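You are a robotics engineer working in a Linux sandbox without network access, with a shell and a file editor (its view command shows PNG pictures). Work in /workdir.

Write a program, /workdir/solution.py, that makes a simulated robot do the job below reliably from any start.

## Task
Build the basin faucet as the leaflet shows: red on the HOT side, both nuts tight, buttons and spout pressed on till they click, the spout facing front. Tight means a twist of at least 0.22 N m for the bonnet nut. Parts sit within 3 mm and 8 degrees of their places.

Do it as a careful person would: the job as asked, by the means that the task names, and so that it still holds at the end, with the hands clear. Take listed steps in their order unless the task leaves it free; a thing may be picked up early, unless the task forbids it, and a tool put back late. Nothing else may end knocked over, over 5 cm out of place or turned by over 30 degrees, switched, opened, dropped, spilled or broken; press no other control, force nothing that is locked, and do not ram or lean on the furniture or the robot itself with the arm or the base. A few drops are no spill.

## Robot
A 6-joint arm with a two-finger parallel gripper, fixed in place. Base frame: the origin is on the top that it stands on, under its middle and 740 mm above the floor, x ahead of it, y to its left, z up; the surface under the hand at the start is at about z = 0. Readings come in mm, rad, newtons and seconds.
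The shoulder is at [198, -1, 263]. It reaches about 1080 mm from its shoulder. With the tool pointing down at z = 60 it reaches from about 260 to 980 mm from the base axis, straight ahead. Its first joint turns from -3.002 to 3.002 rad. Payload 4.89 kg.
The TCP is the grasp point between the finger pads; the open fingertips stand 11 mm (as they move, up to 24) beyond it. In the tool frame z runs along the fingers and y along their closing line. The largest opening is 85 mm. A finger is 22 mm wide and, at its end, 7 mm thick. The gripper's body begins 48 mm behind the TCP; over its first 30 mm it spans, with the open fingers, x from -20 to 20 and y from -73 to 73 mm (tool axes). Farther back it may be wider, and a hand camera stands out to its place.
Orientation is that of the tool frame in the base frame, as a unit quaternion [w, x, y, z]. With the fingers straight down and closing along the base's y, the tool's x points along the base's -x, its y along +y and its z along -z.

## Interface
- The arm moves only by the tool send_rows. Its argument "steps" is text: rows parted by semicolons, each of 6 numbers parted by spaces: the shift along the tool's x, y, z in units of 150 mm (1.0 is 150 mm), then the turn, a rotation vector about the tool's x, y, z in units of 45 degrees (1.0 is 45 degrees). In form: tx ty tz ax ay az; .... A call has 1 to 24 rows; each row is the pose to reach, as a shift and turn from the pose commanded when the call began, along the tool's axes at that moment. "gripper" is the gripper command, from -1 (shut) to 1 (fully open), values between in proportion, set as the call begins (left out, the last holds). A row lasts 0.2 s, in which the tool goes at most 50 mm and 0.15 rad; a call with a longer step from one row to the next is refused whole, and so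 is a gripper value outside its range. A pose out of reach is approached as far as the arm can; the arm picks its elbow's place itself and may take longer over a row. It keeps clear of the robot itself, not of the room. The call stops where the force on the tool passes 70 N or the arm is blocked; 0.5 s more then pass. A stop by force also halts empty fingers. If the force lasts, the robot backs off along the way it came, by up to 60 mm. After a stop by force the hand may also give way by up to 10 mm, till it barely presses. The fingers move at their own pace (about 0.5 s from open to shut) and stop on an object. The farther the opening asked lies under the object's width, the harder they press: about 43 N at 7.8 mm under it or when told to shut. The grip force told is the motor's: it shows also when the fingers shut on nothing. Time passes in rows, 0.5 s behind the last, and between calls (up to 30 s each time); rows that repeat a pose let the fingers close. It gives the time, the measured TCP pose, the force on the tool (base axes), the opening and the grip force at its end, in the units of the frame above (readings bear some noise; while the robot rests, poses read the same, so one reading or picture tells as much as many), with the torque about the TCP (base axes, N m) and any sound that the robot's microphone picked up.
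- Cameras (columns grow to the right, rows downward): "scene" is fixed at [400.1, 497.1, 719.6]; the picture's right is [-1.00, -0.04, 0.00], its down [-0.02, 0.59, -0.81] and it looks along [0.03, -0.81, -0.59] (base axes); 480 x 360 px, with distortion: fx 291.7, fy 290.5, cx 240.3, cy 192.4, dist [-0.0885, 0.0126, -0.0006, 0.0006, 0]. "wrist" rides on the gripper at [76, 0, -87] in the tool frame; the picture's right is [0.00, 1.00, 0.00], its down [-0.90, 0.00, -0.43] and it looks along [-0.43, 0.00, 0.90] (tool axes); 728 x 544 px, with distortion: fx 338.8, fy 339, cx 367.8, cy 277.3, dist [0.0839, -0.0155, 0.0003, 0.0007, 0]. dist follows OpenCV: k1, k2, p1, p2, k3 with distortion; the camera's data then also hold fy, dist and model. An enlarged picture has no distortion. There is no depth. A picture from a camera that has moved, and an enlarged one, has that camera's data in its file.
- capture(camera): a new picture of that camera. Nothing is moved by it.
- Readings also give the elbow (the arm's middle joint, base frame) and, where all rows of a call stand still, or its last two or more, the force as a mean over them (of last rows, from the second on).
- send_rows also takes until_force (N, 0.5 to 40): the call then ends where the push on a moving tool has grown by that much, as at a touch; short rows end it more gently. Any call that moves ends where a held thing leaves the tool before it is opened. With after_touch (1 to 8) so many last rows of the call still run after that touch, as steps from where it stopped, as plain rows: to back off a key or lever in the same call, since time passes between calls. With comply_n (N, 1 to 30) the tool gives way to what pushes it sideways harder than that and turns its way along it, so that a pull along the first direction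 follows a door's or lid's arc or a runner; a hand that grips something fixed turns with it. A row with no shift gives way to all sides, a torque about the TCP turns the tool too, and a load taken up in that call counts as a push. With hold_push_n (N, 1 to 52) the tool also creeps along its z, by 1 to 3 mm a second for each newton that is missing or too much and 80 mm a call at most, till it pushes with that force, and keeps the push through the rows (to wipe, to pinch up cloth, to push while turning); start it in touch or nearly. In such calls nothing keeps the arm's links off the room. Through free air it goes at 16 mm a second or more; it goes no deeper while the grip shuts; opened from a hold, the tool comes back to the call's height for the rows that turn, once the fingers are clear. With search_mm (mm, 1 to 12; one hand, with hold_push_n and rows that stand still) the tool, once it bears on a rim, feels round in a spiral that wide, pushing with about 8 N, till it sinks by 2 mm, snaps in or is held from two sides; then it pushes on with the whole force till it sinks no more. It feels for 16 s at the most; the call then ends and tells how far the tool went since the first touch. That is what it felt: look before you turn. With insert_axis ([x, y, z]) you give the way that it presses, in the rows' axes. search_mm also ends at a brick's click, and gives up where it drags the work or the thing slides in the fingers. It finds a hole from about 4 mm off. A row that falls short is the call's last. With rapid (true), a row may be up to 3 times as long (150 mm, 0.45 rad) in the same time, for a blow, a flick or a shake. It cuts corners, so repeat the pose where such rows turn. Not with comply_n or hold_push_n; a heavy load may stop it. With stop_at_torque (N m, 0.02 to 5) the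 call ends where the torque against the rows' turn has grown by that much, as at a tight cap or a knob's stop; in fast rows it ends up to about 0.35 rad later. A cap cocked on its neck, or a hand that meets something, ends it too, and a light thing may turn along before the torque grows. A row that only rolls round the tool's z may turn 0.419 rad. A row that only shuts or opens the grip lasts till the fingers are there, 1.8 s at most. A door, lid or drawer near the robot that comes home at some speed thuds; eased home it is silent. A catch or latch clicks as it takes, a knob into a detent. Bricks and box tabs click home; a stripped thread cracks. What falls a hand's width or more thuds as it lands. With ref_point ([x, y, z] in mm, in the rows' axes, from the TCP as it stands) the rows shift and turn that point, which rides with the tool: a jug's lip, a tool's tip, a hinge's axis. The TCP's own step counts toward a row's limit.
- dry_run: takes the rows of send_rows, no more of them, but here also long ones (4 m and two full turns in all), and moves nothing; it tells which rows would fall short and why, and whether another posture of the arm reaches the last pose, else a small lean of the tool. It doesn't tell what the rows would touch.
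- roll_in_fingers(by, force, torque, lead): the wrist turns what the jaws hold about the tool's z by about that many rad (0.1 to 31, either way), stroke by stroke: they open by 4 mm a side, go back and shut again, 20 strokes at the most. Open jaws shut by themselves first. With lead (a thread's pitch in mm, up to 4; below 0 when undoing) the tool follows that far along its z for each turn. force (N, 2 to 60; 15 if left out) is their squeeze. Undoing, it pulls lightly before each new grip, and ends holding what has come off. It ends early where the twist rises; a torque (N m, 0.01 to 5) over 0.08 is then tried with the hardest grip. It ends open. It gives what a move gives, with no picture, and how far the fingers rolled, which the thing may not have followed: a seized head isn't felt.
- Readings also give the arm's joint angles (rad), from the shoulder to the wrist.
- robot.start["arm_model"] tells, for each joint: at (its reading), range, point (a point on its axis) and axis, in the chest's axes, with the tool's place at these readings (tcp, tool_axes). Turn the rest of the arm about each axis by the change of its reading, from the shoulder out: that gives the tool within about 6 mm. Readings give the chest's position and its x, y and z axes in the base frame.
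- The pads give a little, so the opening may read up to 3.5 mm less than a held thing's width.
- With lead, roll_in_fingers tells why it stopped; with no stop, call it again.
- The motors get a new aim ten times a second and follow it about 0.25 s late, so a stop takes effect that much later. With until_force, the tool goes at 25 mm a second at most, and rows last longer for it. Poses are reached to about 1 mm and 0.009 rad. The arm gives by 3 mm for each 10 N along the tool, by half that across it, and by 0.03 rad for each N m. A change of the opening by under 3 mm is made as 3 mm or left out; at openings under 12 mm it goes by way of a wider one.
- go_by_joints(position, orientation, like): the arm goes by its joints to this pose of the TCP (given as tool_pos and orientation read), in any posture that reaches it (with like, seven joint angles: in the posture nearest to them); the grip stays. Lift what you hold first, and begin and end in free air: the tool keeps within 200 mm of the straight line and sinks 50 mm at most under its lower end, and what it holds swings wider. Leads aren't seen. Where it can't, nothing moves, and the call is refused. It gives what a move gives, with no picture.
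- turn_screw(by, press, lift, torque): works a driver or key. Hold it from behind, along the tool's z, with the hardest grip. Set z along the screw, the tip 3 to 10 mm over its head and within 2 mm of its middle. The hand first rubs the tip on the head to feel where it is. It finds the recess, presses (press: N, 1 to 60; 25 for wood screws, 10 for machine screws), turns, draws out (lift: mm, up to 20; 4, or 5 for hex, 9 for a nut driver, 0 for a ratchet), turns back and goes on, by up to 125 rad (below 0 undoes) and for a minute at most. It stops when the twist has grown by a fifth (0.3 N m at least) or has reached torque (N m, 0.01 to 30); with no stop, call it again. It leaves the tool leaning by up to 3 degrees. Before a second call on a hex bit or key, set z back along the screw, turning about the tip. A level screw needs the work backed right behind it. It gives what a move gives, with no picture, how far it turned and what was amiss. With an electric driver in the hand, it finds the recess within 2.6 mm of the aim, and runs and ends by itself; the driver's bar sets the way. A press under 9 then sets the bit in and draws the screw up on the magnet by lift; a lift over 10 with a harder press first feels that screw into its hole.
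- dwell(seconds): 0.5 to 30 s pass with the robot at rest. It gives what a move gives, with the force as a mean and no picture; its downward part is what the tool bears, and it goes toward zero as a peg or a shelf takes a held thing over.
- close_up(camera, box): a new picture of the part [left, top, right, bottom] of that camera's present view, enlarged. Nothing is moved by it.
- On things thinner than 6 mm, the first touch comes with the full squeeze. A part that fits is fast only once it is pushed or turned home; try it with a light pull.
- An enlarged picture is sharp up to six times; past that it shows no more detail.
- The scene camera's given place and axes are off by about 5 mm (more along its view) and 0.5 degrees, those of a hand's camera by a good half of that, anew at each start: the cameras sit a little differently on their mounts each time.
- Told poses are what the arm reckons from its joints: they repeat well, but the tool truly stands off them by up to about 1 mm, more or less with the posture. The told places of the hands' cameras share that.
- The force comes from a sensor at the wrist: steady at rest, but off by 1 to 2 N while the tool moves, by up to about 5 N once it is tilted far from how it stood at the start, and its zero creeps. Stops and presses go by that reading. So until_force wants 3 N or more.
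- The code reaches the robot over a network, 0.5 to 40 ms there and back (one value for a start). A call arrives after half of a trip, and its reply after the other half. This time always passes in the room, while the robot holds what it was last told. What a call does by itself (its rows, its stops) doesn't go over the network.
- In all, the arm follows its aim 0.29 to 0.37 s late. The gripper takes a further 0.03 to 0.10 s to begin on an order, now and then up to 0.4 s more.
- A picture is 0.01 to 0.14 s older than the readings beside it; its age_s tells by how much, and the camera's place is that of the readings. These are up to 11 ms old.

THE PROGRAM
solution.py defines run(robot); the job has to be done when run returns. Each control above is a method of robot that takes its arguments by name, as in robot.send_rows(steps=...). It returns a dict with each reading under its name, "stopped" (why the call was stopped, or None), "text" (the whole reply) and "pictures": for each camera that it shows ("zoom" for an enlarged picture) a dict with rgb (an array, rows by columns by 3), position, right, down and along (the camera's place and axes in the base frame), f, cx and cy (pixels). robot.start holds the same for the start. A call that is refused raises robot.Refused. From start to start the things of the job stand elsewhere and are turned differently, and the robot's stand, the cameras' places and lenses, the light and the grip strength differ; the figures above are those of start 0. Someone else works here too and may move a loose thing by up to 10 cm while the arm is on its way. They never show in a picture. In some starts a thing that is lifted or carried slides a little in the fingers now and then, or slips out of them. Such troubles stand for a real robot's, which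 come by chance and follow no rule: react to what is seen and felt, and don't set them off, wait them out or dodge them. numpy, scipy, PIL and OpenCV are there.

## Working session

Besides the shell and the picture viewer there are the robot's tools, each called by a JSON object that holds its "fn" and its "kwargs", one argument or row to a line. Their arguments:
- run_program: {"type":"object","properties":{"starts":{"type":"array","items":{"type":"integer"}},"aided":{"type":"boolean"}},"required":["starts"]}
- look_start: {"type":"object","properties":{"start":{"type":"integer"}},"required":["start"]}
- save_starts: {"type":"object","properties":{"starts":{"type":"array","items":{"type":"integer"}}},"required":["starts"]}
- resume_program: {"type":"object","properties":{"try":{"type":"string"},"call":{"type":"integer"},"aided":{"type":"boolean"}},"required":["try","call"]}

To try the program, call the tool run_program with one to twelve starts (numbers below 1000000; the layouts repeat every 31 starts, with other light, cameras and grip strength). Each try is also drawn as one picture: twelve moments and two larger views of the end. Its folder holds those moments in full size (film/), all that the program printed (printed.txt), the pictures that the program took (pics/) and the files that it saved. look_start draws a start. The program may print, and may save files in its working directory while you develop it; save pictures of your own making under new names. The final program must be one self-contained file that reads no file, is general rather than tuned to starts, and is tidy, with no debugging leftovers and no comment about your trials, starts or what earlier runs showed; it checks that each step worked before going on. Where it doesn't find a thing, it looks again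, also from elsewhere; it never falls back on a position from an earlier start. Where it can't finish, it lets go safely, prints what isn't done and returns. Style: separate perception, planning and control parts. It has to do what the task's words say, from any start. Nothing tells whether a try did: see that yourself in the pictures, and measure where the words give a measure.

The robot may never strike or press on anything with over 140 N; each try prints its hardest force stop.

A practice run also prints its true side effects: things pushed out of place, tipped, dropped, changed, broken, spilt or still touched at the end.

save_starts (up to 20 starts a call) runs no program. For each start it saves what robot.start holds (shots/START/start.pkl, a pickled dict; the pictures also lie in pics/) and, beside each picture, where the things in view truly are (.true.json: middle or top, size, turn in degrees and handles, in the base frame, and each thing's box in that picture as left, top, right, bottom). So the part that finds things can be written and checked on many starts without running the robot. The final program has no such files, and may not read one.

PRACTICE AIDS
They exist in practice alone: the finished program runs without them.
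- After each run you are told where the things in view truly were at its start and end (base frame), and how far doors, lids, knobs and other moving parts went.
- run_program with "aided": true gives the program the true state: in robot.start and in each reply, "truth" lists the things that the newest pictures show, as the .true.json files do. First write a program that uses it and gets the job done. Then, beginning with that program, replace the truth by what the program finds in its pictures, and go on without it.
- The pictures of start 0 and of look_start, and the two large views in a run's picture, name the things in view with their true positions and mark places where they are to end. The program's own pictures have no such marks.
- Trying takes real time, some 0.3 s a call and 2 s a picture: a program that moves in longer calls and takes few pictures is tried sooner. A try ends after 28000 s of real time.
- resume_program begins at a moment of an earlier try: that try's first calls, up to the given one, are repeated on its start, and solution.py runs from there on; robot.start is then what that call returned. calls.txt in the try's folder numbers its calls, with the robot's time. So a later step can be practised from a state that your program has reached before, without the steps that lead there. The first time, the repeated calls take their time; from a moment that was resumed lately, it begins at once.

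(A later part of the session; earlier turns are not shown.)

```bash
cd /workdir && cat src/70_arm.py src/80_skills.py src/90_run.py
```

```text
# =====================================================================================================================
# Control: the arm, the gripper and the hand camera
# =====================================================================================================================

AIM_STEP, AIM_TURN = 1.0, 0.009
USUAL_TABLE_COLOUR = np.array([-0.13, -0.26, 4.9])


class Arm:
    """Moves the tool and keeps the latest readings. Rows count from the commanded pose, which the arm follows in
    steps of a millimetre and half a degree, so that pose is tracked beside the measured one."""

    def __init__(self, robot):
        self.robot = robot
        self.kinematics = Kinematics(robot.start)
        self.offset, self.sounds = np.zeros(3), []
        self.note(robot.start)
        self.aim = self.pose

    def note(self, reply):
        w, x, y, z = reply["orientation"]
        self.pose = rigid(reply["tool_pos"] + self.offset, Rotation.from_quat([x, y, z, w]).as_rotvec())
        self.opening, self.stopped = reply["width"], reply["stopped"]
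        self.force, self.moment = np.array(reply["wrist_force"]), np.array(reply["moment"])
        self.sounds += [line for line in reply["text"].splitlines() if line.startswith("heard")]

    def heard(self, *words):
        return any(word in sound for word in words for sound in self.sounds)

    def adopt_offset(self, offset):
        self.offset, self.pose, self.aim = offset, shifted(self.pose, offset), shifted(self.aim, offset)

    def as_text(self, poses):
        rows, turn = [], np.zeros(3)
        for step in (inverse(self.aim) @ pose for pose in poses):
            turn = min((turn_of(step) + laps * 2 * np.pi * unit(turn_of(step)) for laps in (0, -1, 1)),
                       key=lambda option: np.linalg.norm(option - turn))
            rows.append(" ".join(f"{value:.6f}" for value in (*step[:3, 3] / 150, *turn / (np.pi / 4))))
        return "; ".join(rows)

    def rows(self, poses, opening=None, **options):
        """One call through these poses."""
        if opening is not None:
            options["gripper"] = float(np.clip(2 * opening / MOST_OPENING - 1, -1, 1))
        reply = self.robot.send_rows(steps=self.as_text(poses), **options)
        self.note(reply)
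        if "on the row's line" in reply["text"]:
            self.aim = min(paced([self.aim, *poses], 0.2, 0.002), key=lambda pose: separation(pose, self.pose))
        elif self.stopped or "hold_push_n" in options:
            self.aim = self.pose
        else:
            self.aim = poses[-1]
        if np.linalg.norm(self.force) < 4:
            self.stopped = self.stopped or ("fell short" if separation(self.aim, self.pose) > 8 else None)
            self.correct_aim()

    def correct_aim(self):
        shift, turn = self.pose[:3, 3] - self.aim[:3, 3], turn_of(self.pose @ inverse(self.aim))
        shift, turn = (off - np.clip(off, -most, most) for off, most in ((shift, 0.7 * AIM_STEP), (turn, 0.7 * AIM_TURN)))
        self.aim = rigid(self.aim[:3, 3] + shift, turn) @ shifted(self.aim, -self.aim[:3, 3])

    def follow(self, poses, opening=None, **options):
        """Goes through the poses and comes to rest; tells whether nothing stopped it."""
        poses = [*poses, poses[-1]]
        for first in range(0, len(poses), 24):
            self.rows(poses[first:first + 24], opening, **options)
            if self.stopped:
                return False
        return True

    def line(self, end, step=35.0, **options):
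        return self.follow(paced([self.aim, end], step, 0.12), **options)

    def shift(self, by, step=35.0, **options):
        return self.line(shifted(self.aim, by), step, **options)

    def roll(self, by, step=0.35, **options):
        angles = np.linspace(0, by, 1 + max(1, int(np.ceil(abs(by) / step))))[1:]
        return self.follow([self.aim @ rigid(turn=angle * Z) for angle in angles], **options)

    def grip(self, opening):
        self.rows([self.aim], opening)
        return self.opening

    def can_follow(self, poses):
        chosen = np.unique(np.linspace(0, len(poses) - 1, 24).round().astype(int))
        return not self.robot.dry_run(steps=self.as_text([poses[index] for index in chosen])).get("would fall short")


class Camera:
    """Takes pictures with the hand camera, corrected for the way it truly sits on its mount."""

    def __init__(self, robot, arm):
        self.robot, self.arm, self.mount = robot, arm, np.eye(4)
        self.scene, self.lens = (View.of(robot.start["pictures"][name]) for name in ("scene", "wrist"))
        self.scene.learn_table_colour(USUAL_TABLE_COLOUR)
        self.table_colour = self.scene.table_colour
        self.on_tool = inverse(arm.pose) @ self.lens.pose

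    def _view(self, picture):
        view = View.of(picture)
        view.pose = view.pose @ self.mount
        view.learn_table_colour(self.table_colour)
        return view

    def wide(self):
        view = self._view(self.robot.capture(camera="wrist")["pictures"]["wrist"])
        self.table_colour = view.table_colour
        self.mask_fingers(view, 2)
        return view

    def zoom(self, point, radius):
        """A close view of so many mm round a point."""
        lens = replace(self.lens, pose=self.arm.pose @ self.on_tool)
        size = np.array(lens.rgb.shape[1::-1])
        half = np.minimum(max(1.1 * radius * lens.scale_at(point), 45) * size / size[1], size / 2)
        middle = np.clip(lens.project(point), half, size - half)
        box = [float(edge) for edge in (*(middle - half), *(middle + half))]
        view = self._view(self.robot.close_up(camera="wrist", box=box)["pictures"]["zoom"])
        self.mask_fingers(view, 0.5)
        return view

    def mask_fingers(self, view, margin):
        for box in hand_boxes(round(self.arm.opening))[:FINGER_BOXES]:
            view.cover(carry(self.arm.pose, box_corners(box)), margin)


# =====================================================================================================================
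# Control: looking, taking and fitting
# =====================================================================================================================

HIGH = 360.0  # above everything on the bench
CALIBRATION_POSES = ((0, HIGH, 0.0), (0, 230, 0.0), (0, 230, 2.1), (0, 230, -2.1), (90, 300, -1.0))  # x, z, roll
SURVEY_SPOTS = ((250, -170), (-250, -170), (-250, 130), (250, 130))
SEARCH_SPOTS = ((0, 120), (-300, 280), (-430, 30), (-300, -100), (0, -80), (300, -100), (430, 30), (300, 280))
SEAL_GRIP = 22.5
TIGHT_TWIST, LEAST_TWIST = 0.31, 0.25  # N m
MOST_PRESS = 50.0
CLICKS = ("snap", "click")


class Setback(Exception):
    """A step didn't go as planned."""


class Worker:
    """The robot at its bench, with what it knows and what it holds."""

    def __init__(self, robot):
        self.arm = Arm(robot)
        self.camera = Camera(robot, self.arm)
        self.kinematics = self.arm.kinematics
        self.bench, self.grasp = None, None

    def planner(self, without=None):
        return Planner(self.bench, self.kinematics, self.arm.aim, without)

    def move(self, poses, opening=None):
        if not self.arm.follow(poses, opening):
            raise Setback(f"the arm stopped on its way ({self.arm.stopped})")

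    def route_to(self, tool, opening=None):
        return self.planner().space.route(self.arm.aim, tool, max(round(self.arm.opening), opening or 0),
                                          self.grasp and self.grasp.load)

    def travel(self, tool, opening=None):
        self.move(self.route_to(tool, opening), opening)

    def go_straight(self, tool, step=30.0):
        self.move(paced([self.arm.aim, tool], step, 0.12))

    # ----- Looking -----------------------------------------------------------------------------------------------

    def find_bench(self):
        """Finds the faucet's body and calibrates the hand camera on it."""
        arm, kinematics = self.arm, self.kinematics
        guesses = [pose[:3, 3] for pose in body_guesses([self.camera.scene])]
        start = heading(arm.pose[:3, 3] - kinematics.shoulder)
        ring = [kinematics.shoulder + 550 * level(start + swing) for swing in np.arange(0.4, 2.5, 0.5)]
        self.go_straight(shifted(arm.aim, (HIGH - arm.aim[2, 3]) * Z))
        for place in guesses + ring:
            over = pointing_down((*place[:2], HIGH), heading(place - kinematics.shoulder))
            self.move(kinematics.sweep(arm.aim, kinematics.within_reach(over)), MOST_OPENING)
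            body = find_body(self.camera.wide(), place)
            if body is not None and self.calibrate(body):
                return
        raise Setback("the faucet's body wasn't found")

    def calibrate(self, body):
        tools, views = [], []
        for x, z, roll in CALIBRATION_POSES:
            tool = self.kinematics.within_reach(self.kinematics.pose(carry(body, (x, 0, z)), -Z, roll))
            self.move(self.kinematics.sweep(self.arm.aim, tool))
            tools.append(self.arm.pose)
            views.append(self.camera.zoom(carry(body, 60 * Z), 90))
        self.go_straight(shifted(self.arm.aim, (HIGH - self.arm.aim[2, 3]) * Z))
        error, mount, body = adjust_camera(views, body)
        if error > 0.35:
            return False
        self.camera.mount, self.bench = mount, Bench(body)
        self.arm.adopt_offset(reading_offset(tools, views))
        return True

    def look_down(self, spot, facing, height=HIGH):
        """A wide view from above a spot, which like the heading is given in the body's frame."""
        tool = self.bench.body @ pointing_down((*spot, height), facing)
        self.travel(self.kinematics.within_reach(tool), MOST_OPENING)
        return self.camera.wide()

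    def survey(self):
        """Maps the bench."""
        bench, views = self.bench, []
        side = np.sign(carry(inverse(bench.body), self.arm.pose[:3, 3])[0]) or 1
        for facing in (np.pi / 2, np.pi / 4, 3 * np.pi / 4):
            views += [self.look_down((side * x, y), facing) for x, y in SURVEY_SPOTS]
            bench.leaflet = find_leaflet(views, bench.body)
            bench.update_rack(views, bench.body[:3, 3], 560)
            if bench.leaflet is not None and bench.rack is not None:
                break
        for view in views:
            bench.update(view, view.eye, 520)

    def search(self, kind, near):
        """Looks for a part round a place, and then all over the bench."""
        bench = self.bench
        for tool in self.planner().viewpoints(near * [1, 1, 0], 270)[:2]:
            self.travel(tool, MOST_OPENING)
            bench.update(self.camera.wide(), near, 330)
            if bench.candidates(kind):
                return
        for facing, (x, y) in product((np.pi / 2, -np.pi / 2), SEARCH_SPOTS):
            view = self.look_down((x, y - 40 * np.sin(facing)), facing, 320)
            if kind in RACKED:
                bench.update_rack([view], view.eye, 350)
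            bench.update(view, view.eye, 450)
            if bench.candidates(kind):
                return
        raise Setback(f"no {kind} was found")

    def close_view(self, part):
        return self.camera.zoom(part.middle, part.shape.radius + 12)

    def sight(self, expected):
        """Goes over a loose part and measures it; None if it isn't there."""
        bench, kind = self.bench, expected.kind
        height = expected.hull[:, 2].max() + (75 if kind in RACKED else 125) - expected.middle[2]
        first, *others = self.planner().viewpoints(expected.middle, height)[:3]
        self.travel(first, 60)
        wide = self.camera.wide()
        if kind in RACKED:
            bench.update_rack([wide], expected.middle, 300)
        bench.update(wide, expected.middle, 220)
        part = min(bench.candidates(kind), key=lambda other: gap(other.pose, expected.pose), default=None)
        if part is None or gap(part.pose, expected.pose) > 50:
            return None
        views = [self.close_view(part)]
        seen = pinpoint(views[0], part)
        if kind in RACKED or part.lean > 0.1 or seen.score < 0.7:
            for tool in others:
                self.travel(tool)
                views.append(self.close_view(part))
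            seen = fit_freely(views, part)
        if seen.score < 0.25:
            bench.forget(part)
            return None
        part.pose = seen.pose
        return part

    def find(self, kind):
        near = self.arm.pose[:3, 3]
        for _ in range(6):
            if not self.bench.candidates(kind):
                self.search(kind, near)
            expected = self.bench.candidates(kind)[0]
            part, near = self.sight(expected), expected.middle
            if part is not None:
                return part
        raise Setback(f"no {kind} was seen clearly")

    def inspect(self, seat, most_rise=8):
        """The part that stands on a seat or somewhat above it, if there is one."""
        pose = seat.poses(self.bench.body)[0]
        part = Part(seat.kind, pose)
        view = self.camera.zoom(part.middle + most_rise / 2 * Z, part.shape.radius + most_rise / 2 + 8)
        part = part_on_axis(view, seat.kind, [pose], most_rise)
        return part if part.score > 0.15 else None

    # ----- Taking and carrying -----------------------------------------------------------------------------------

    def take(self, seat):
        """Finds a part for this seat and lifts it."""
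        arm, part = self.arm, self.find(seat.kind)
        for grasp in self.planner(part).grasps(part, seat):
            tool = grasp.tool_for(part.pose)
            way = self.route_to(standoff(tool, part), grasp.opening)
            if arm.can_follow([*way, tool]):
                break
        else:
            part.score /= 2
            raise Setback(f"there is no room to take the {part.kind}")
        self.move(way, grasp.opening)
        seen = pinpoint(self.close_view(part), part)
        if seen.score < 0.25 or gap(seen.pose, part.pose) > 4:
            raise Setback(f"the {part.kind} is no longer where it was")
        tool = grasp.tool_for(seen.pose)
        outer = standoff(tool, seen)
        self.go_straight(outer)
        if not arm.line(tool, 5, until_force=6) and separation(arm.pose, tool) > 2.5:
            self.go_straight(outer)
            raise Setback(f"the fingers met something on their way to the {part.kind}")
        width = arm.grip(SEAL_GRIP if part.kind == "seal" else 0)
        if abs(width + 0.5 - grasp.width) > 3.5:
            arm.grip(grasp.opening)
            self.go_straight(outer)
            raise Setback(f"the fingers closed to {width:.0f} mm and missed the {part.kind}")
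        self.bench.forget(part)
        self.grasp = replace(grasp, load=Part(part.kind, inverse(arm.pose) @ seen.pose))
        self.measure_load(settling=True)
        self.go_straight(shifted(arm.aim, 32 * (seen.pose[:3, 2] if seen.lean < 0.2 else Z)), 12)

    def held(self):
        return Part(self.grasp.load.kind, self.arm.pose @ self.grasp.load.pose)

    def measure_load(self, settling=False):
        """Looks at the held part and notes how it sits in the hand; returns how far that has changed."""
        expected, tool, before = self.held(), self.arm.pose, self.grasp.load
        view = self.close_view(expected)
        seen = fit_in_hand(view, expected, tool)
        moved = np.linalg.norm(seen.middle - expected.middle)
        if seen.score < 0.45 or not settling and (moved > 0.7 or seen.score < 0.8 * before.score):
            seen = max(seen, fit_slipped(view, expected, tool), key=lambda part: part.score)
        if seen.score < 0.2:
            raise Setback(f"the {seen.kind} doesn't sit in the hand as it should")
        self.grasp.load = Part(seen.kind, inverse(tool) @ seen.pose, seen.score)
        return separation(before.pose, self.grasp.load.pose)

    def bring(self, seat):
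        """Carries the held part to over its seat, or over a free spot if it has to be taken anew."""
        near = self.held().middle
        for _ in range(3):
            placing = self.planner().placing(self.grasp, seat, near)
            if placing is None:
                raise Setback(f"there is no room to set the {seat.kind} down")
            hover = shifted(placing.pose, (seat.hover - placing.pose[2, 3] if placing.on_seat else 20) * Z)
            self.travel(self.grasp.tool_for(hover))
            if self.measure_load() < 8:
                break
        self.go_straight(self.grasp.tool_for(hover))
        rest = np.round(hover[:3, 3] - self.held().pose[:3, 3]) * [1, 1, 0]
        if rest.any():
            self.go_straight(shifted(self.arm.aim, rest))
        return placing

    # ----- Fitting -----------------------------------------------------------------------------------------------

    def height_over(self, pose):
        return self.held().pose[2, 3] - pose[2, 3]

    def lower(self, pose, push, beyond=3.5):
        """Lowers the held part to a pose and a little beyond, or till it bears with this force."""
        self.arm.shift(-(self.height_over(pose) + beyond) * Z, 4, until_force=push)

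    def insert(self, seat, pose):
        """Lowers the held part onto its seat, feeling for the way in where it catches."""
        arm, slack, beyond = self.arm, 5 if seat.kind == "spout" else 2.5, 0 if seat.kind == "seal" else 3.5
        self.lower(pose, 5, beyond)
        for reach in (2, 3, 4):
            if self.height_over(pose) < slack or arm.heard(*CLICKS):
                return
            if seat.kind != "seal":
                arm.rows([arm.aim] * 3, hold_push_n=12, search_mm=reach, insert_axis=[float(v) for v in -arm.aim[2, :3]])
            self.lower(pose, 12, beyond)
        if self.height_over(pose) > slack:
            raise Setback(f"the {seat.kind} stuck {self.height_over(pose):.0f} mm above its seat")

    def press(self, travel):
        """Pushes down, harder each time, till something clicks."""
        deepest = self.arm.aim[2, 3] - travel
        for push in (12, 20, 30, 40):
            if not self.arm.heard(*CLICKS):
                self.arm.shift((deepest - 0.4 * push - self.arm.aim[2, 3]) * Z, 2.5, until_force=push)
        if not self.arm.heard(*CLICKS):
            self.arm.rows([self.arm.aim] * 15, hold_push_n=MOST_PRESS)

    def release(self, opening):
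        part, self.grasp = self.held(), None
        self.arm.grip(opening)
        self.go_straight(standoff(self.arm.aim, part))
        return part

    def press_button(self, button):
        """Presses a button home with the tips of the shut fingers."""
        top = carry(button.pose, (button.shape.hull[:, 2].max() + fingertip(0) + 5) * Z)
        tool = self.planner(button).upright_at(top, 0)
        self.travel(shifted(tool, 15 * Z), 0)
        self.go_straight(tool)
        self.press(10)
        self.go_straight(shifted(tool, 25 * Z))

    def tighten(self, nut):
        """Runs a nut down its thread stroke by stroke and pulls it tight."""
        arm, (band,) = self.arm, BANDS["nut"]
        position, opening = carry(nut.pose, (band.spot[2] - band.depth + fingertip(band.width)) * Z), band.width + 11
        first, last = self.planner(nut).wrench_arc(position, opening)
        tool, turned, twist = self.kinematics.pose(position, -Z, first), 0.0, 0.0
        self.travel(shifted(tool, 45 * Z), opening)
        arm.line(tool, 5, until_force=6)
        while twist < LEAST_TWIST and turned < 45:
            sunk = min(THREAD_LENGTH, THREAD_PITCH * turned / (2 * np.pi))
            arm.roll(first - self.kinematics.roll(arm.aim))
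            self.go_straight(shifted(tool, -sunk * Z))
            arm.grip(band.width - 3)
            if not arm.roll(last - first, stop_at_torque=0.12):
                twist = self.pull_tight(last + 0.15)
            turned += self.kinematics.roll(arm.aim) - first
            arm.grip(opening)
        self.go_straight(shifted(arm.aim, 60 * Z))
        if twist < LEAST_TWIST:
            raise Setback("the nut didn't come tight")

    def pull_tight(self, last_roll):
        """Turns the gripped nut slowly and returns the greatest twist that it took."""
        arm, twists = self.arm, [0.0]
        arm.grip(0)
        while max(twists) < TIGHT_TWIST and self.kinematics.roll(arm.aim) < last_roll:
            arm.roll(0.04)
            twists.append(arm.moment[2])
            if len(twists) > 6 and twists[-1] < twists[-6] + 0.02:
                break
        arm.roll(-0.02)
        return max(twists)

    def build_in(self, seat):
        """Does one step of the leaflet and checks it."""
        self.arm.sounds.clear()
        for _ in range(4):
            if self.grasp is None:
                self.take(seat)
            placing = self.bring(seat)
            if placing.on_seat:
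                break
            self.lower(placing.pose, 4)
            self.bench.loose.append(self.release(placing.opening))
        else:
            raise Setback(f"the {seat.kind} couldn't be taken in a way to fit it")
        self.insert(seat, placing.pose)
        if seat.kind == "spout":
            self.press(22)
        self.release(placing.opening)
        part = self.inspect(seat)
        if part is None:
            raise Setback(f"the {seat.kind} isn't on its seat")
        if seat.kind == "nut":
            self.tighten(part)
            part = self.inspect(seat)
        elif "button" in seat.kind and not self.arm.heard(*CLICKS):
            self.press_button(part)
            part = self.inspect(seat)
        self.bench.fitted.append(Part(seat.kind, seat.poses(self.bench.body)[0]))

    def recover(self):
        """Gets the hand clear after a setback."""
        arm = self.arm
        if self.grasp is not None and abs(arm.opening - self.grasp.width) > 4:
            self.grasp = None
        arm.shift(40 * Z, 10)


# =====================================================================================================================
# The job
# =====================================================================================================================

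ATTEMPTS = 5


def run(robot):
    worker = Worker(robot)
    worker.find_bench()
    worker.survey()
    for seat in LEAFLET_STEPS:
        for attempt in range(ATTEMPTS):
            try:
                worker.build_in(seat)
                break
            except Setback as setback:
                print(f"{seat.name}: {setback}")
                worker.recover()
        else:
            print("Not done:", seat.name)
            break
    worker.arm.shift(80 * Z)
```

```bash
cd /workdir && cat dev/dbg.py dev/mk.sh dev/vis.py; ls runs dev
```

```text
# ---------------- development trace ----------------
import pickle as _pk, time as _time, traceback as _tb
np.set_printoptions(suppress=True, linewidth=220, precision=2)
_LOG=[]; _F=open('trace.txt','w'); _S={'t':0,'n':0,'w':None,'truth':[]}
def _p(*a): print(f"[{_S['n']} {_S['t']:.0f}s]",*a,file=_F,flush=True)
def _b(p):
    w=_S['w']
    return (carry(inverse(w.bench.body),p) if w and w.bench else np.array(p)).round(1)
def _d(x):
    if isinstance(x,Part): return f"{x.kind}@{_b(x.pose[:3,3])} lean{np.degrees(x.lean):.1f} q{x.score:.2f}"
    if isinstance(x,Grasp): return f"Grasp(c{x.cost:.1f} o{x.opening:.0f} w{x.width} fit{int(x.can_fit)} tilt{np.degrees(np.pi-x.load.lean):.0f} {x.load.pose[:3,3]})"
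    if isinstance(x,Placing): return f"Placing(c{x.cost:.1f} o{x.opening:.0f} seat{int(x.on_seat)} {_b(x.pose[:3,3])})"
    if isinstance(x,Seat): return x.name
    if isinstance(x,(list,tuple)): return '['+', '.join(map(_d,x[:3]))+']'
    if isinstance(x,(float,np.floating)): return f"{x:.2f}"
    if isinstance(x,np.ndarray): return str(x.round(2)) if x.size<7 else ''
    return '' if isinstance(x,(View,Worker,Planner,Bench,Shape)) else str(x)
def _wrap(owner,name,args=True,keep=False):
    f=owner[name] if isinstance(owner,dict) else getattr(owner,name)
    def g(*a,**k):
        t=_time.process_time(); r=f(*a,**k); t=_time.process_time()-t
        _p(name,' '.join(s for s in map(_d,a) if s) if args else '','->',_d(r),f'({t:.1f}s)' if t>1.5 else '')
        return r
    if isinstance(owner,dict): owner[name]=g
    else: setattr(owner,name,g)
for _n in ('pinpoint','fit_freely','fit_in_hand','fit_slipped','part_on_axis','part_on_rack','reading_offset'): _wrap(globals(),_n,False)
_wrap(Planner,'grasps'); _wrap(Planner,'wrench_arc'); _wrap(Worker,'bring'); _wrap(Worker,'measure_load'); _wrap(Worker,'pull_tight'); _wrap(Worker,'search'); _wrap(Worker,'build_in')
_up=Bench.update
def _update(self,view,middle,radius):
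    _up(self,view,middle,radius); _p('bench',', '.join(f"{p.kind[:7]}{_b(p.middle)[:2].round().astype(int)}{p.score:.2f}"+(f" L{np.degrees(p.lean):.0f}" if p.lean>0.1 else '') for p in self.loose if np.linalg.norm((p.middle-middle)[:2])<radius))
Bench.update=_update
_ac=adjust_camera
def adjust_camera(v,b):
    r=_ac(v,b); _p('calib',round(r[0],3),r[1][:3,3],turn_of(r[1])*1000,r[2][:3,3],turn_of(r[2])*1000); return r
_si=Setback.__init__
def _sinit(self,*a): _si(self,*a); _p('SETBACK',*a)
Setback.__init__=_sinit
_wi=Worker.__init__
def _winit(self,r): _S['w']=self; _wi(self,r)
Worker.__init__=_winit
class _Robot:
    def __init__(s,r): s.r=r; s.start=r.start; s.Refused=r.Refused
    def __getattr__(s,name):
        f=getattr(s.r,name)
        def g(**k):
            r=f(**k); _S['n']+=1; _S['t']=r.get('time',_S['t']); w=_S['w']
            if r.get('truth'): _S['truth']=r['truth']
            if name in('capture','close_up'):
                pic=r['pictures']['wrist' if name=='capture' else 'zoom']
                _LOG.append(dict(n=_S['n'],pic={k:v for k,v in pic.items() if k!='rgb'},jpg=cv2.imencode('.png',pic['rgb'])[1],tool=w.arm.pose,opening=w.arm.opening,mount=w.camera.mount,table=w.camera.table_colour,truth=r.get('truth'),load=w.grasp and (w.grasp.load.kind,w.grasp.load.pose),
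                    bench=w.bench and dict(body=w.bench.body,rack=w.bench.rack,leaflet=w.bench.leaflet,loose=[(p.kind,p.pose,p.score) for p in w.bench.loose],fitted=[(p.kind,p.pose) for p in w.bench.fitted])))
                if w.bench and r.get('truth'):
                    near=[t for t in r['truth'] if np.hypot(*(np.array(t['centre'])-w.arm.pose[:3,3])[:2])<25]
                    if near: _p('   truth',[(t['name'][-6:],tuple(_b(t['centre'])[:2].tolist()),t['foot_top_z'][0],t['tilt'],t['yaw']) for t in near[-3:]])
            elif name=='dry_run':
                if r.get('would fall short'): _p('  dry',r['would fall short'][-140:])
            else:
                o={a:b for a,b in k.items() if a not in('steps','insert_axis')}
                extra=[l for l in r['text'].split('\n') if l.split(':')[0] not in ('time','tool_pos','orientation','wrist_force','moment','width','gripper_force','joint angles','elbow','chest position','chest axes','mean force',"joints allow a turn about the tool's z of")]
                extra=' | '.join(extra).replace("the force on the tool changed by as much as was asked; the commanded pose now lies on the row's line, as far along as the tool got",'touch')
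                n=k.get('steps','').count(';')+1
                if extra or set(o)-{'gripper'} or n<=2:
                    _p('  ',name[:4],n,{a:round(b,2) for a,b in o.items()} or '',_b(np.array(r['tool_pos'])+w.arm.offset),'j6',r['joint angles'][6],'F',r['wrist_force'],'Mz',r['moment'][2],'w',r['width'],'g',r['gripper_force'],extra[:260])
            return r
        return g
_run=run
def run(robot):
    try: _run(_Robot(robot))
    except Exception: _p(_tb.format_exc()); print(_tb.format_exc()[-500:])
    finally: _pk.dump(_LOG,open('log.pkl','wb')); _F.close()
#!/bin/bash
# usage: mk.sh [extra file]  -> builds lib (dev/sol.py) and solution.py
cd /workdir; cat src/[0-8]*.py > dev/sol.py; [ -f src/90_run.py ] && cat src/90_run.py >> dev/sol.py
cp dev/sol.py solution.py
for f in "$@"; do cat $f >> solution.py; done
python3 -c "import ast;ast.parse(open('/workdir/solution.py').read())"
import sys,pickle,time,json,glob; sys.path.insert(0,'/workdir/dev')
from sol import *
np.set_printoptions(suppress=True,linewidth=200,precision=3)
def toolpose(r):
    w,x,y,z=r['orientation']; return rigid(r['tool_pos'],Rotation.from_quat([x,y,z,w]).as_rotvec())
def draw(view,items,gain=1.0):
    m=np.ascontiguousarray(np.clip(view.rgb*gain*(0.5+0.5*view.clear[...,None]),0,255).astype(np.uint8)[:,:,::-1])
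    for it in items:
        shape,pose=it[:2]; col=it[2] if len(it)>2 else (255,0,255)
        _,px,_=drawn_outline(view,shape,pose)
        for p in px: cv2.circle(m,tuple(np.round(p*16).astype(int)),10,col,-1,cv2.LINE_AA,4)
    return m
def grid(ims,cols,out='/workdir/v/a.png'):
    h=max(m.shape[0] for m in ims); w=max(m.shape[1] for m in ims)
    ims=[np.pad(m,((0,h-m.shape[0]+2),(0,w-m.shape[1]+2),(0,0))) for m in ims]
    while len(ims)%cols: ims.append(ims[0]*0)
    cv2.imwrite(out,np.vstack([np.hstack(ims[r:r+cols]) for r in range(0,len(ims),cols)]))
def label(m,t): cv2.putText(m,t,(2,12),0,0.42,(0,0,0),3);cv2.putText(m,t,(2,12),0,0.42,(0,255,255),1); return m
DEF=np.array([-0.13,-0.26,4.9])
dev:
base.py
collect.py
dbg.py
det.py
e1.py
e2.py
e3.py
e4.py
e5.py
e6.py
ex.py
layouts.pkl
mk.sh
mont.py
p.py
plan_test.py
plotlay.py
scan.py
sol.py
state7.pkl
t1.py
t2.py
t3.py
tools.py
vis.py

runs:
003_start7
004_start7
005_start7
006_start7
007_start31
007_start47
008_start31
009_start7
010_start7
011_start7
012_start7
013_start7
014_start7
015_start10
015_start12
015_start18
015_start25
015_start26
015_start7
016_start7
```

```bash
cd /workdir && dev/mk.sh dev/dbg.py && wc solution.py
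```

```text
  2064  11383 101688 solution.py
```

{"fn": "run_program", "kwargs": {
  "starts": [7,10,1,18],
  "aided": true
}}

```text
start 7: the program ran to its end; ended at 681 s after 443 calls; force stops 0; side effects: none; picture: runs/017_start7/film.png
truly, at the start (base frame, mm): valve cartridge middle [813.0, -169.0, 37.0], turned -164.0 degrees; trim cover middle [518.0, -86.0, 17.0], turned 45.0 degrees; cross handle middle [253.0, -316.0, 9.0], turned -171.0 degrees; valve cartridge middle [835.0, -439.0, 37.0], turned -3.0 degrees; trim cover middle [343.0, -266.0, 17.0], turned 129.0 degrees; cross handle middle [278.0, -141.0, 9.0], turned -83.0 degrees; spout seal middle [881.0, 14.0, 5.0], turned 174.0 degrees; lift rod middle [725.0, -292.0, 63.0], turned 156.0 degrees; bonnet nut middle [689.0, -26.0, 7.0], turned -7.0 degrees; index button middle [420.0, -276.0, 8.0], turned 106.0 degrees; bonnet nut middle [731.0, -109.0, 7.0], turned -131.0 degrees; index button middle [478.0, -250.0, 8.0], turned -161.0 degrees; swan spout middle [659.0, -308.0, 98.0], turned -24.0 degrees; valve rack middle [749.0, -302.0, 22.0], turned 156.0 degrees; leaflet middle [526.0, -504.0, 133.0], turned 179.0 degrees
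truly, at the end (base frame, mm): trim cover middle [498.0, -161.0, 67.0], turned 14.0 degrees; cross handle middle [602.0, -160.0, 93.0], turned -90.0 degrees; trim cover middle [602.0, -160.0, 67.0], turned 145.0 degrees; cross handle middle [498.0, -160.0, 93.0], turned -90.0 degrees; lift rod middle [553.0, -177.0, 87.0], turned 105.0 degrees; index button middle [602.0, -160.0, 110.0], turned 136.0 degrees; index button middle [498.0, -160.0, 110.0], turned -147.0 degrees; swan spout middle [550.0, -115.0, 137.0], turned -180.0 degrees; valve rack middle [748.0, -302.0, 22.0], turned 156.0 degrees; leaflet middle [526.0, -504.0, 133.0], turned 179.0 degrees
handle on the COLD side: the fingers closed to 45 mm and missed the handle
handle on the COLD side: the handle is no longer where it was

start 10: the program ran to its end; ended at 666 s after 424 calls; force stops 0; side effects: none; picture: runs/017_start10/film.png
truly, at the start (base frame, mm): valve cartridge middle [871.0, -124.0, 37.0], turned 95.0 degrees; trim cover middle [507.0, -422.0, 17.0], turned 76.0 degrees; valve cartridge middle [756.0, -91.0, 37.0], turned -156.0 degrees; trim cover middle [252.0, -297.0, 17.0], turned 20.0 degrees; cross handle middle [360.0, -232.0, 9.0], turned -8.0 degrees; spout seal middle [916.0, -510.0, 5.0], turned -126.0 degrees; lift rod middle [766.0, -326.0, 63.0], turned 166.0 degrees; bonnet nut middle [655.0, -131.0, 7.0], turned -148.0 degrees; bonnet nut middle [832.0, -210.0, 7.0], turned 177.0 degrees; index button middle [421.0, -410.0, 8.0], turned -128.0 degrees; swan spout middle [704.0, -353.0, 98.0], turned -14.0 degrees
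truly, at the end (base frame, mm): trim cover middle [498.0, -260.0, 67.0], turned 75.0 degrees; cross handle middle [602.0, -260.0, 93.0], turned 0.0 degrees; trim cover middle [602.0, -260.0, 67.0], turned 50.0 degrees; cross handle middle [499.0, -260.0, 93.0], turned 0.0 degrees; spout seal middle [550.0, -254.0, 55.0], turned 166.0 degrees; lift rod middle [553.0, -278.0, 87.0], turned -165.0 degrees; index button middle [602.0, -260.0, 110.0], turned 117.0 degrees; index button middle [498.0, -260.0, 110.0], turned -98.0 degrees; swan spout middle [550.0, -215.0, 137.0], turned 180.0 degrees; valve rack middle [790.0, -331.0, 22.0], turned 166.0 degrees; leaflet middle [441.0, -604.0, 133.0], turned 178.0 degrees
cover on the COLD side: the cover is no longer where it was

start 1: the program ran to its end; ended at 578 s after 361 calls; force stops 0; side effects: none; picture: runs/017_start1/film.png
truly, at the start (base frame, mm): valve cartridge middle [580.0, -123.0, 37.0], turned 59.0 degrees; trim cover middle [428.0, -368.0, 17.0], turned 88.0 degrees; cross handle middle [264.0, -181.0, 9.0], turned -160.0 degrees; valve cartridge middle [822.0, -244.0, 37.0], turned 150.0 degrees; trim cover middle [423.0, -123.0, 17.0], turned 161.0 degrees; cross handle middle [510.0, -348.0, 9.0], turned 17.0 degrees; spout seal middle [920.0, -327.0, 5.0], turned 37.0 degrees; lift rod middle [652.0, -330.0, 63.0], turned 174.0 degrees; bonnet nut middle [636.0, -64.0, 7.0], turned 99.0 degrees; index button middle [129.0, -346.0, 8.0], turned 134.0 degrees; bonnet nut middle [797.0, -106.0, 7.0], turned -108.0 degrees; index button middle [234.0, -251.0, 8.0], turned -43.0 degrees; swan spout middle [594.0, -366.0, 98.0], turned -6.0 degrees; leaflet middle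 [520.0, -548.0, 133.0], turned 178.0 degrees
truly, at the end (base frame, mm): trim cover middle [448.0, -210.0, 67.0], turned 102.0 degrees; cross handle middle [264.0, -181.0, 9.0], turned -162.0 degrees; valve cartridge middle [448.0, -210.0, 75.0], turned 134.0 degrees; trim cover middle [551.0, -210.0, 67.0], turned 100.0 degrees; cross handle middle [552.0, -209.0, 93.0], turned 0.0 degrees; lift rod middle [652.0, -330.0, 63.0], turned 174.0 degrees; index button middle [129.0, -346.0, 8.0], turned 134.0 degrees; index button middle [234.0, -251.0, 8.0], turned -43.0 degrees; swan spout middle [594.0, -366.0, 98.0], turned -6.0 degrees; leaflet middle [520.0, -548.0, 133.0], turned 178.0 degrees
handle on the COLD side: the fingers closed to 45 mm and missed the handle
handle on the COLD side: the fingers closed to 45 mm and missed the handle
handle on the COLD side: the fingers closed to 44 mm and missed the handle
handle on the COLD side: the fingers closed to 45 mm and missed the handle
handle on the COLD side: the fingers closed to 45 mm and missed the handle
Not done: handle on the COLD side

start 18: the program ran to its end; ended at 824 s after 535 calls; force stops 0; side effects: none; picture: runs/017_start18/film.png
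truly, at the start (base frame, mm): valve cartridge middle [430.0, 258.0, 37.0], turned -122.0 degrees; trim cover middle [939.0, -321.0, 17.0], turned 97.0 degrees; cross handle middle [480.0, -286.0, 9.0], turned -107.0 degrees; valve cartridge middle [391.0, -208.0, 37.0], turned 10.0 degrees; trim cover middle [591.0, -474.0, 17.0], turned -16.0 degrees; cross handle middle [632.0, -111.0, 9.0], turned 128.0 degrees; spout seal middle [429.0, -175.0, 5.0], turned 125.0 degrees; lift rod middle [374.0, 56.0, 63.0], turned -60.0 degrees; bonnet nut middle [384.0, -95.0, 7.0], turned -12.0 degrees; index button middle [839.0, -380.0, 8.0], turned -68.0 degrees; bonnet nut middle [328.0, -58.0, 7.0], turned -67.0 degrees; index button middle [715.0, -221.0, 8.0], turned -146.0 degrees; swan spout middle [437.0, 30.0, 98.0], turned 120.0 degrees; leaflet middle [776.0, 23.0, 133.0], turned -38.0 degrees; valve rack middle [360.0, 78.0, 22.0], turned -60.0 degrees
truly, at the end (base frame, mm): trim cover middle [536.0, -169.0, 67.0], turned 92.0 degrees; cross handle middle [536.0, -168.0, 93.0], turned -135.0 degrees; trim cover middle [609.0, -242.0, 67.0], turned -15.0 degrees; cross handle middle [610.0, -242.0, 93.0], turned 135.0 degrees; lift rod middle [589.0, -191.0, 87.0], turned 165.0 degrees; index button middle [536.0, -168.0, 110.0], turned -69.0 degrees; index button middle [609.0, -242.0, 110.0], turned -145.0 degrees; swan spout middle [541.0, -237.0, 137.0], turned -45.0 degrees; leaflet middle [776.0, 23.0, 133.0], turned -38.0 degrees; valve rack middle [360.0, 79.0, 22.0], turned -60.0 degrees
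```

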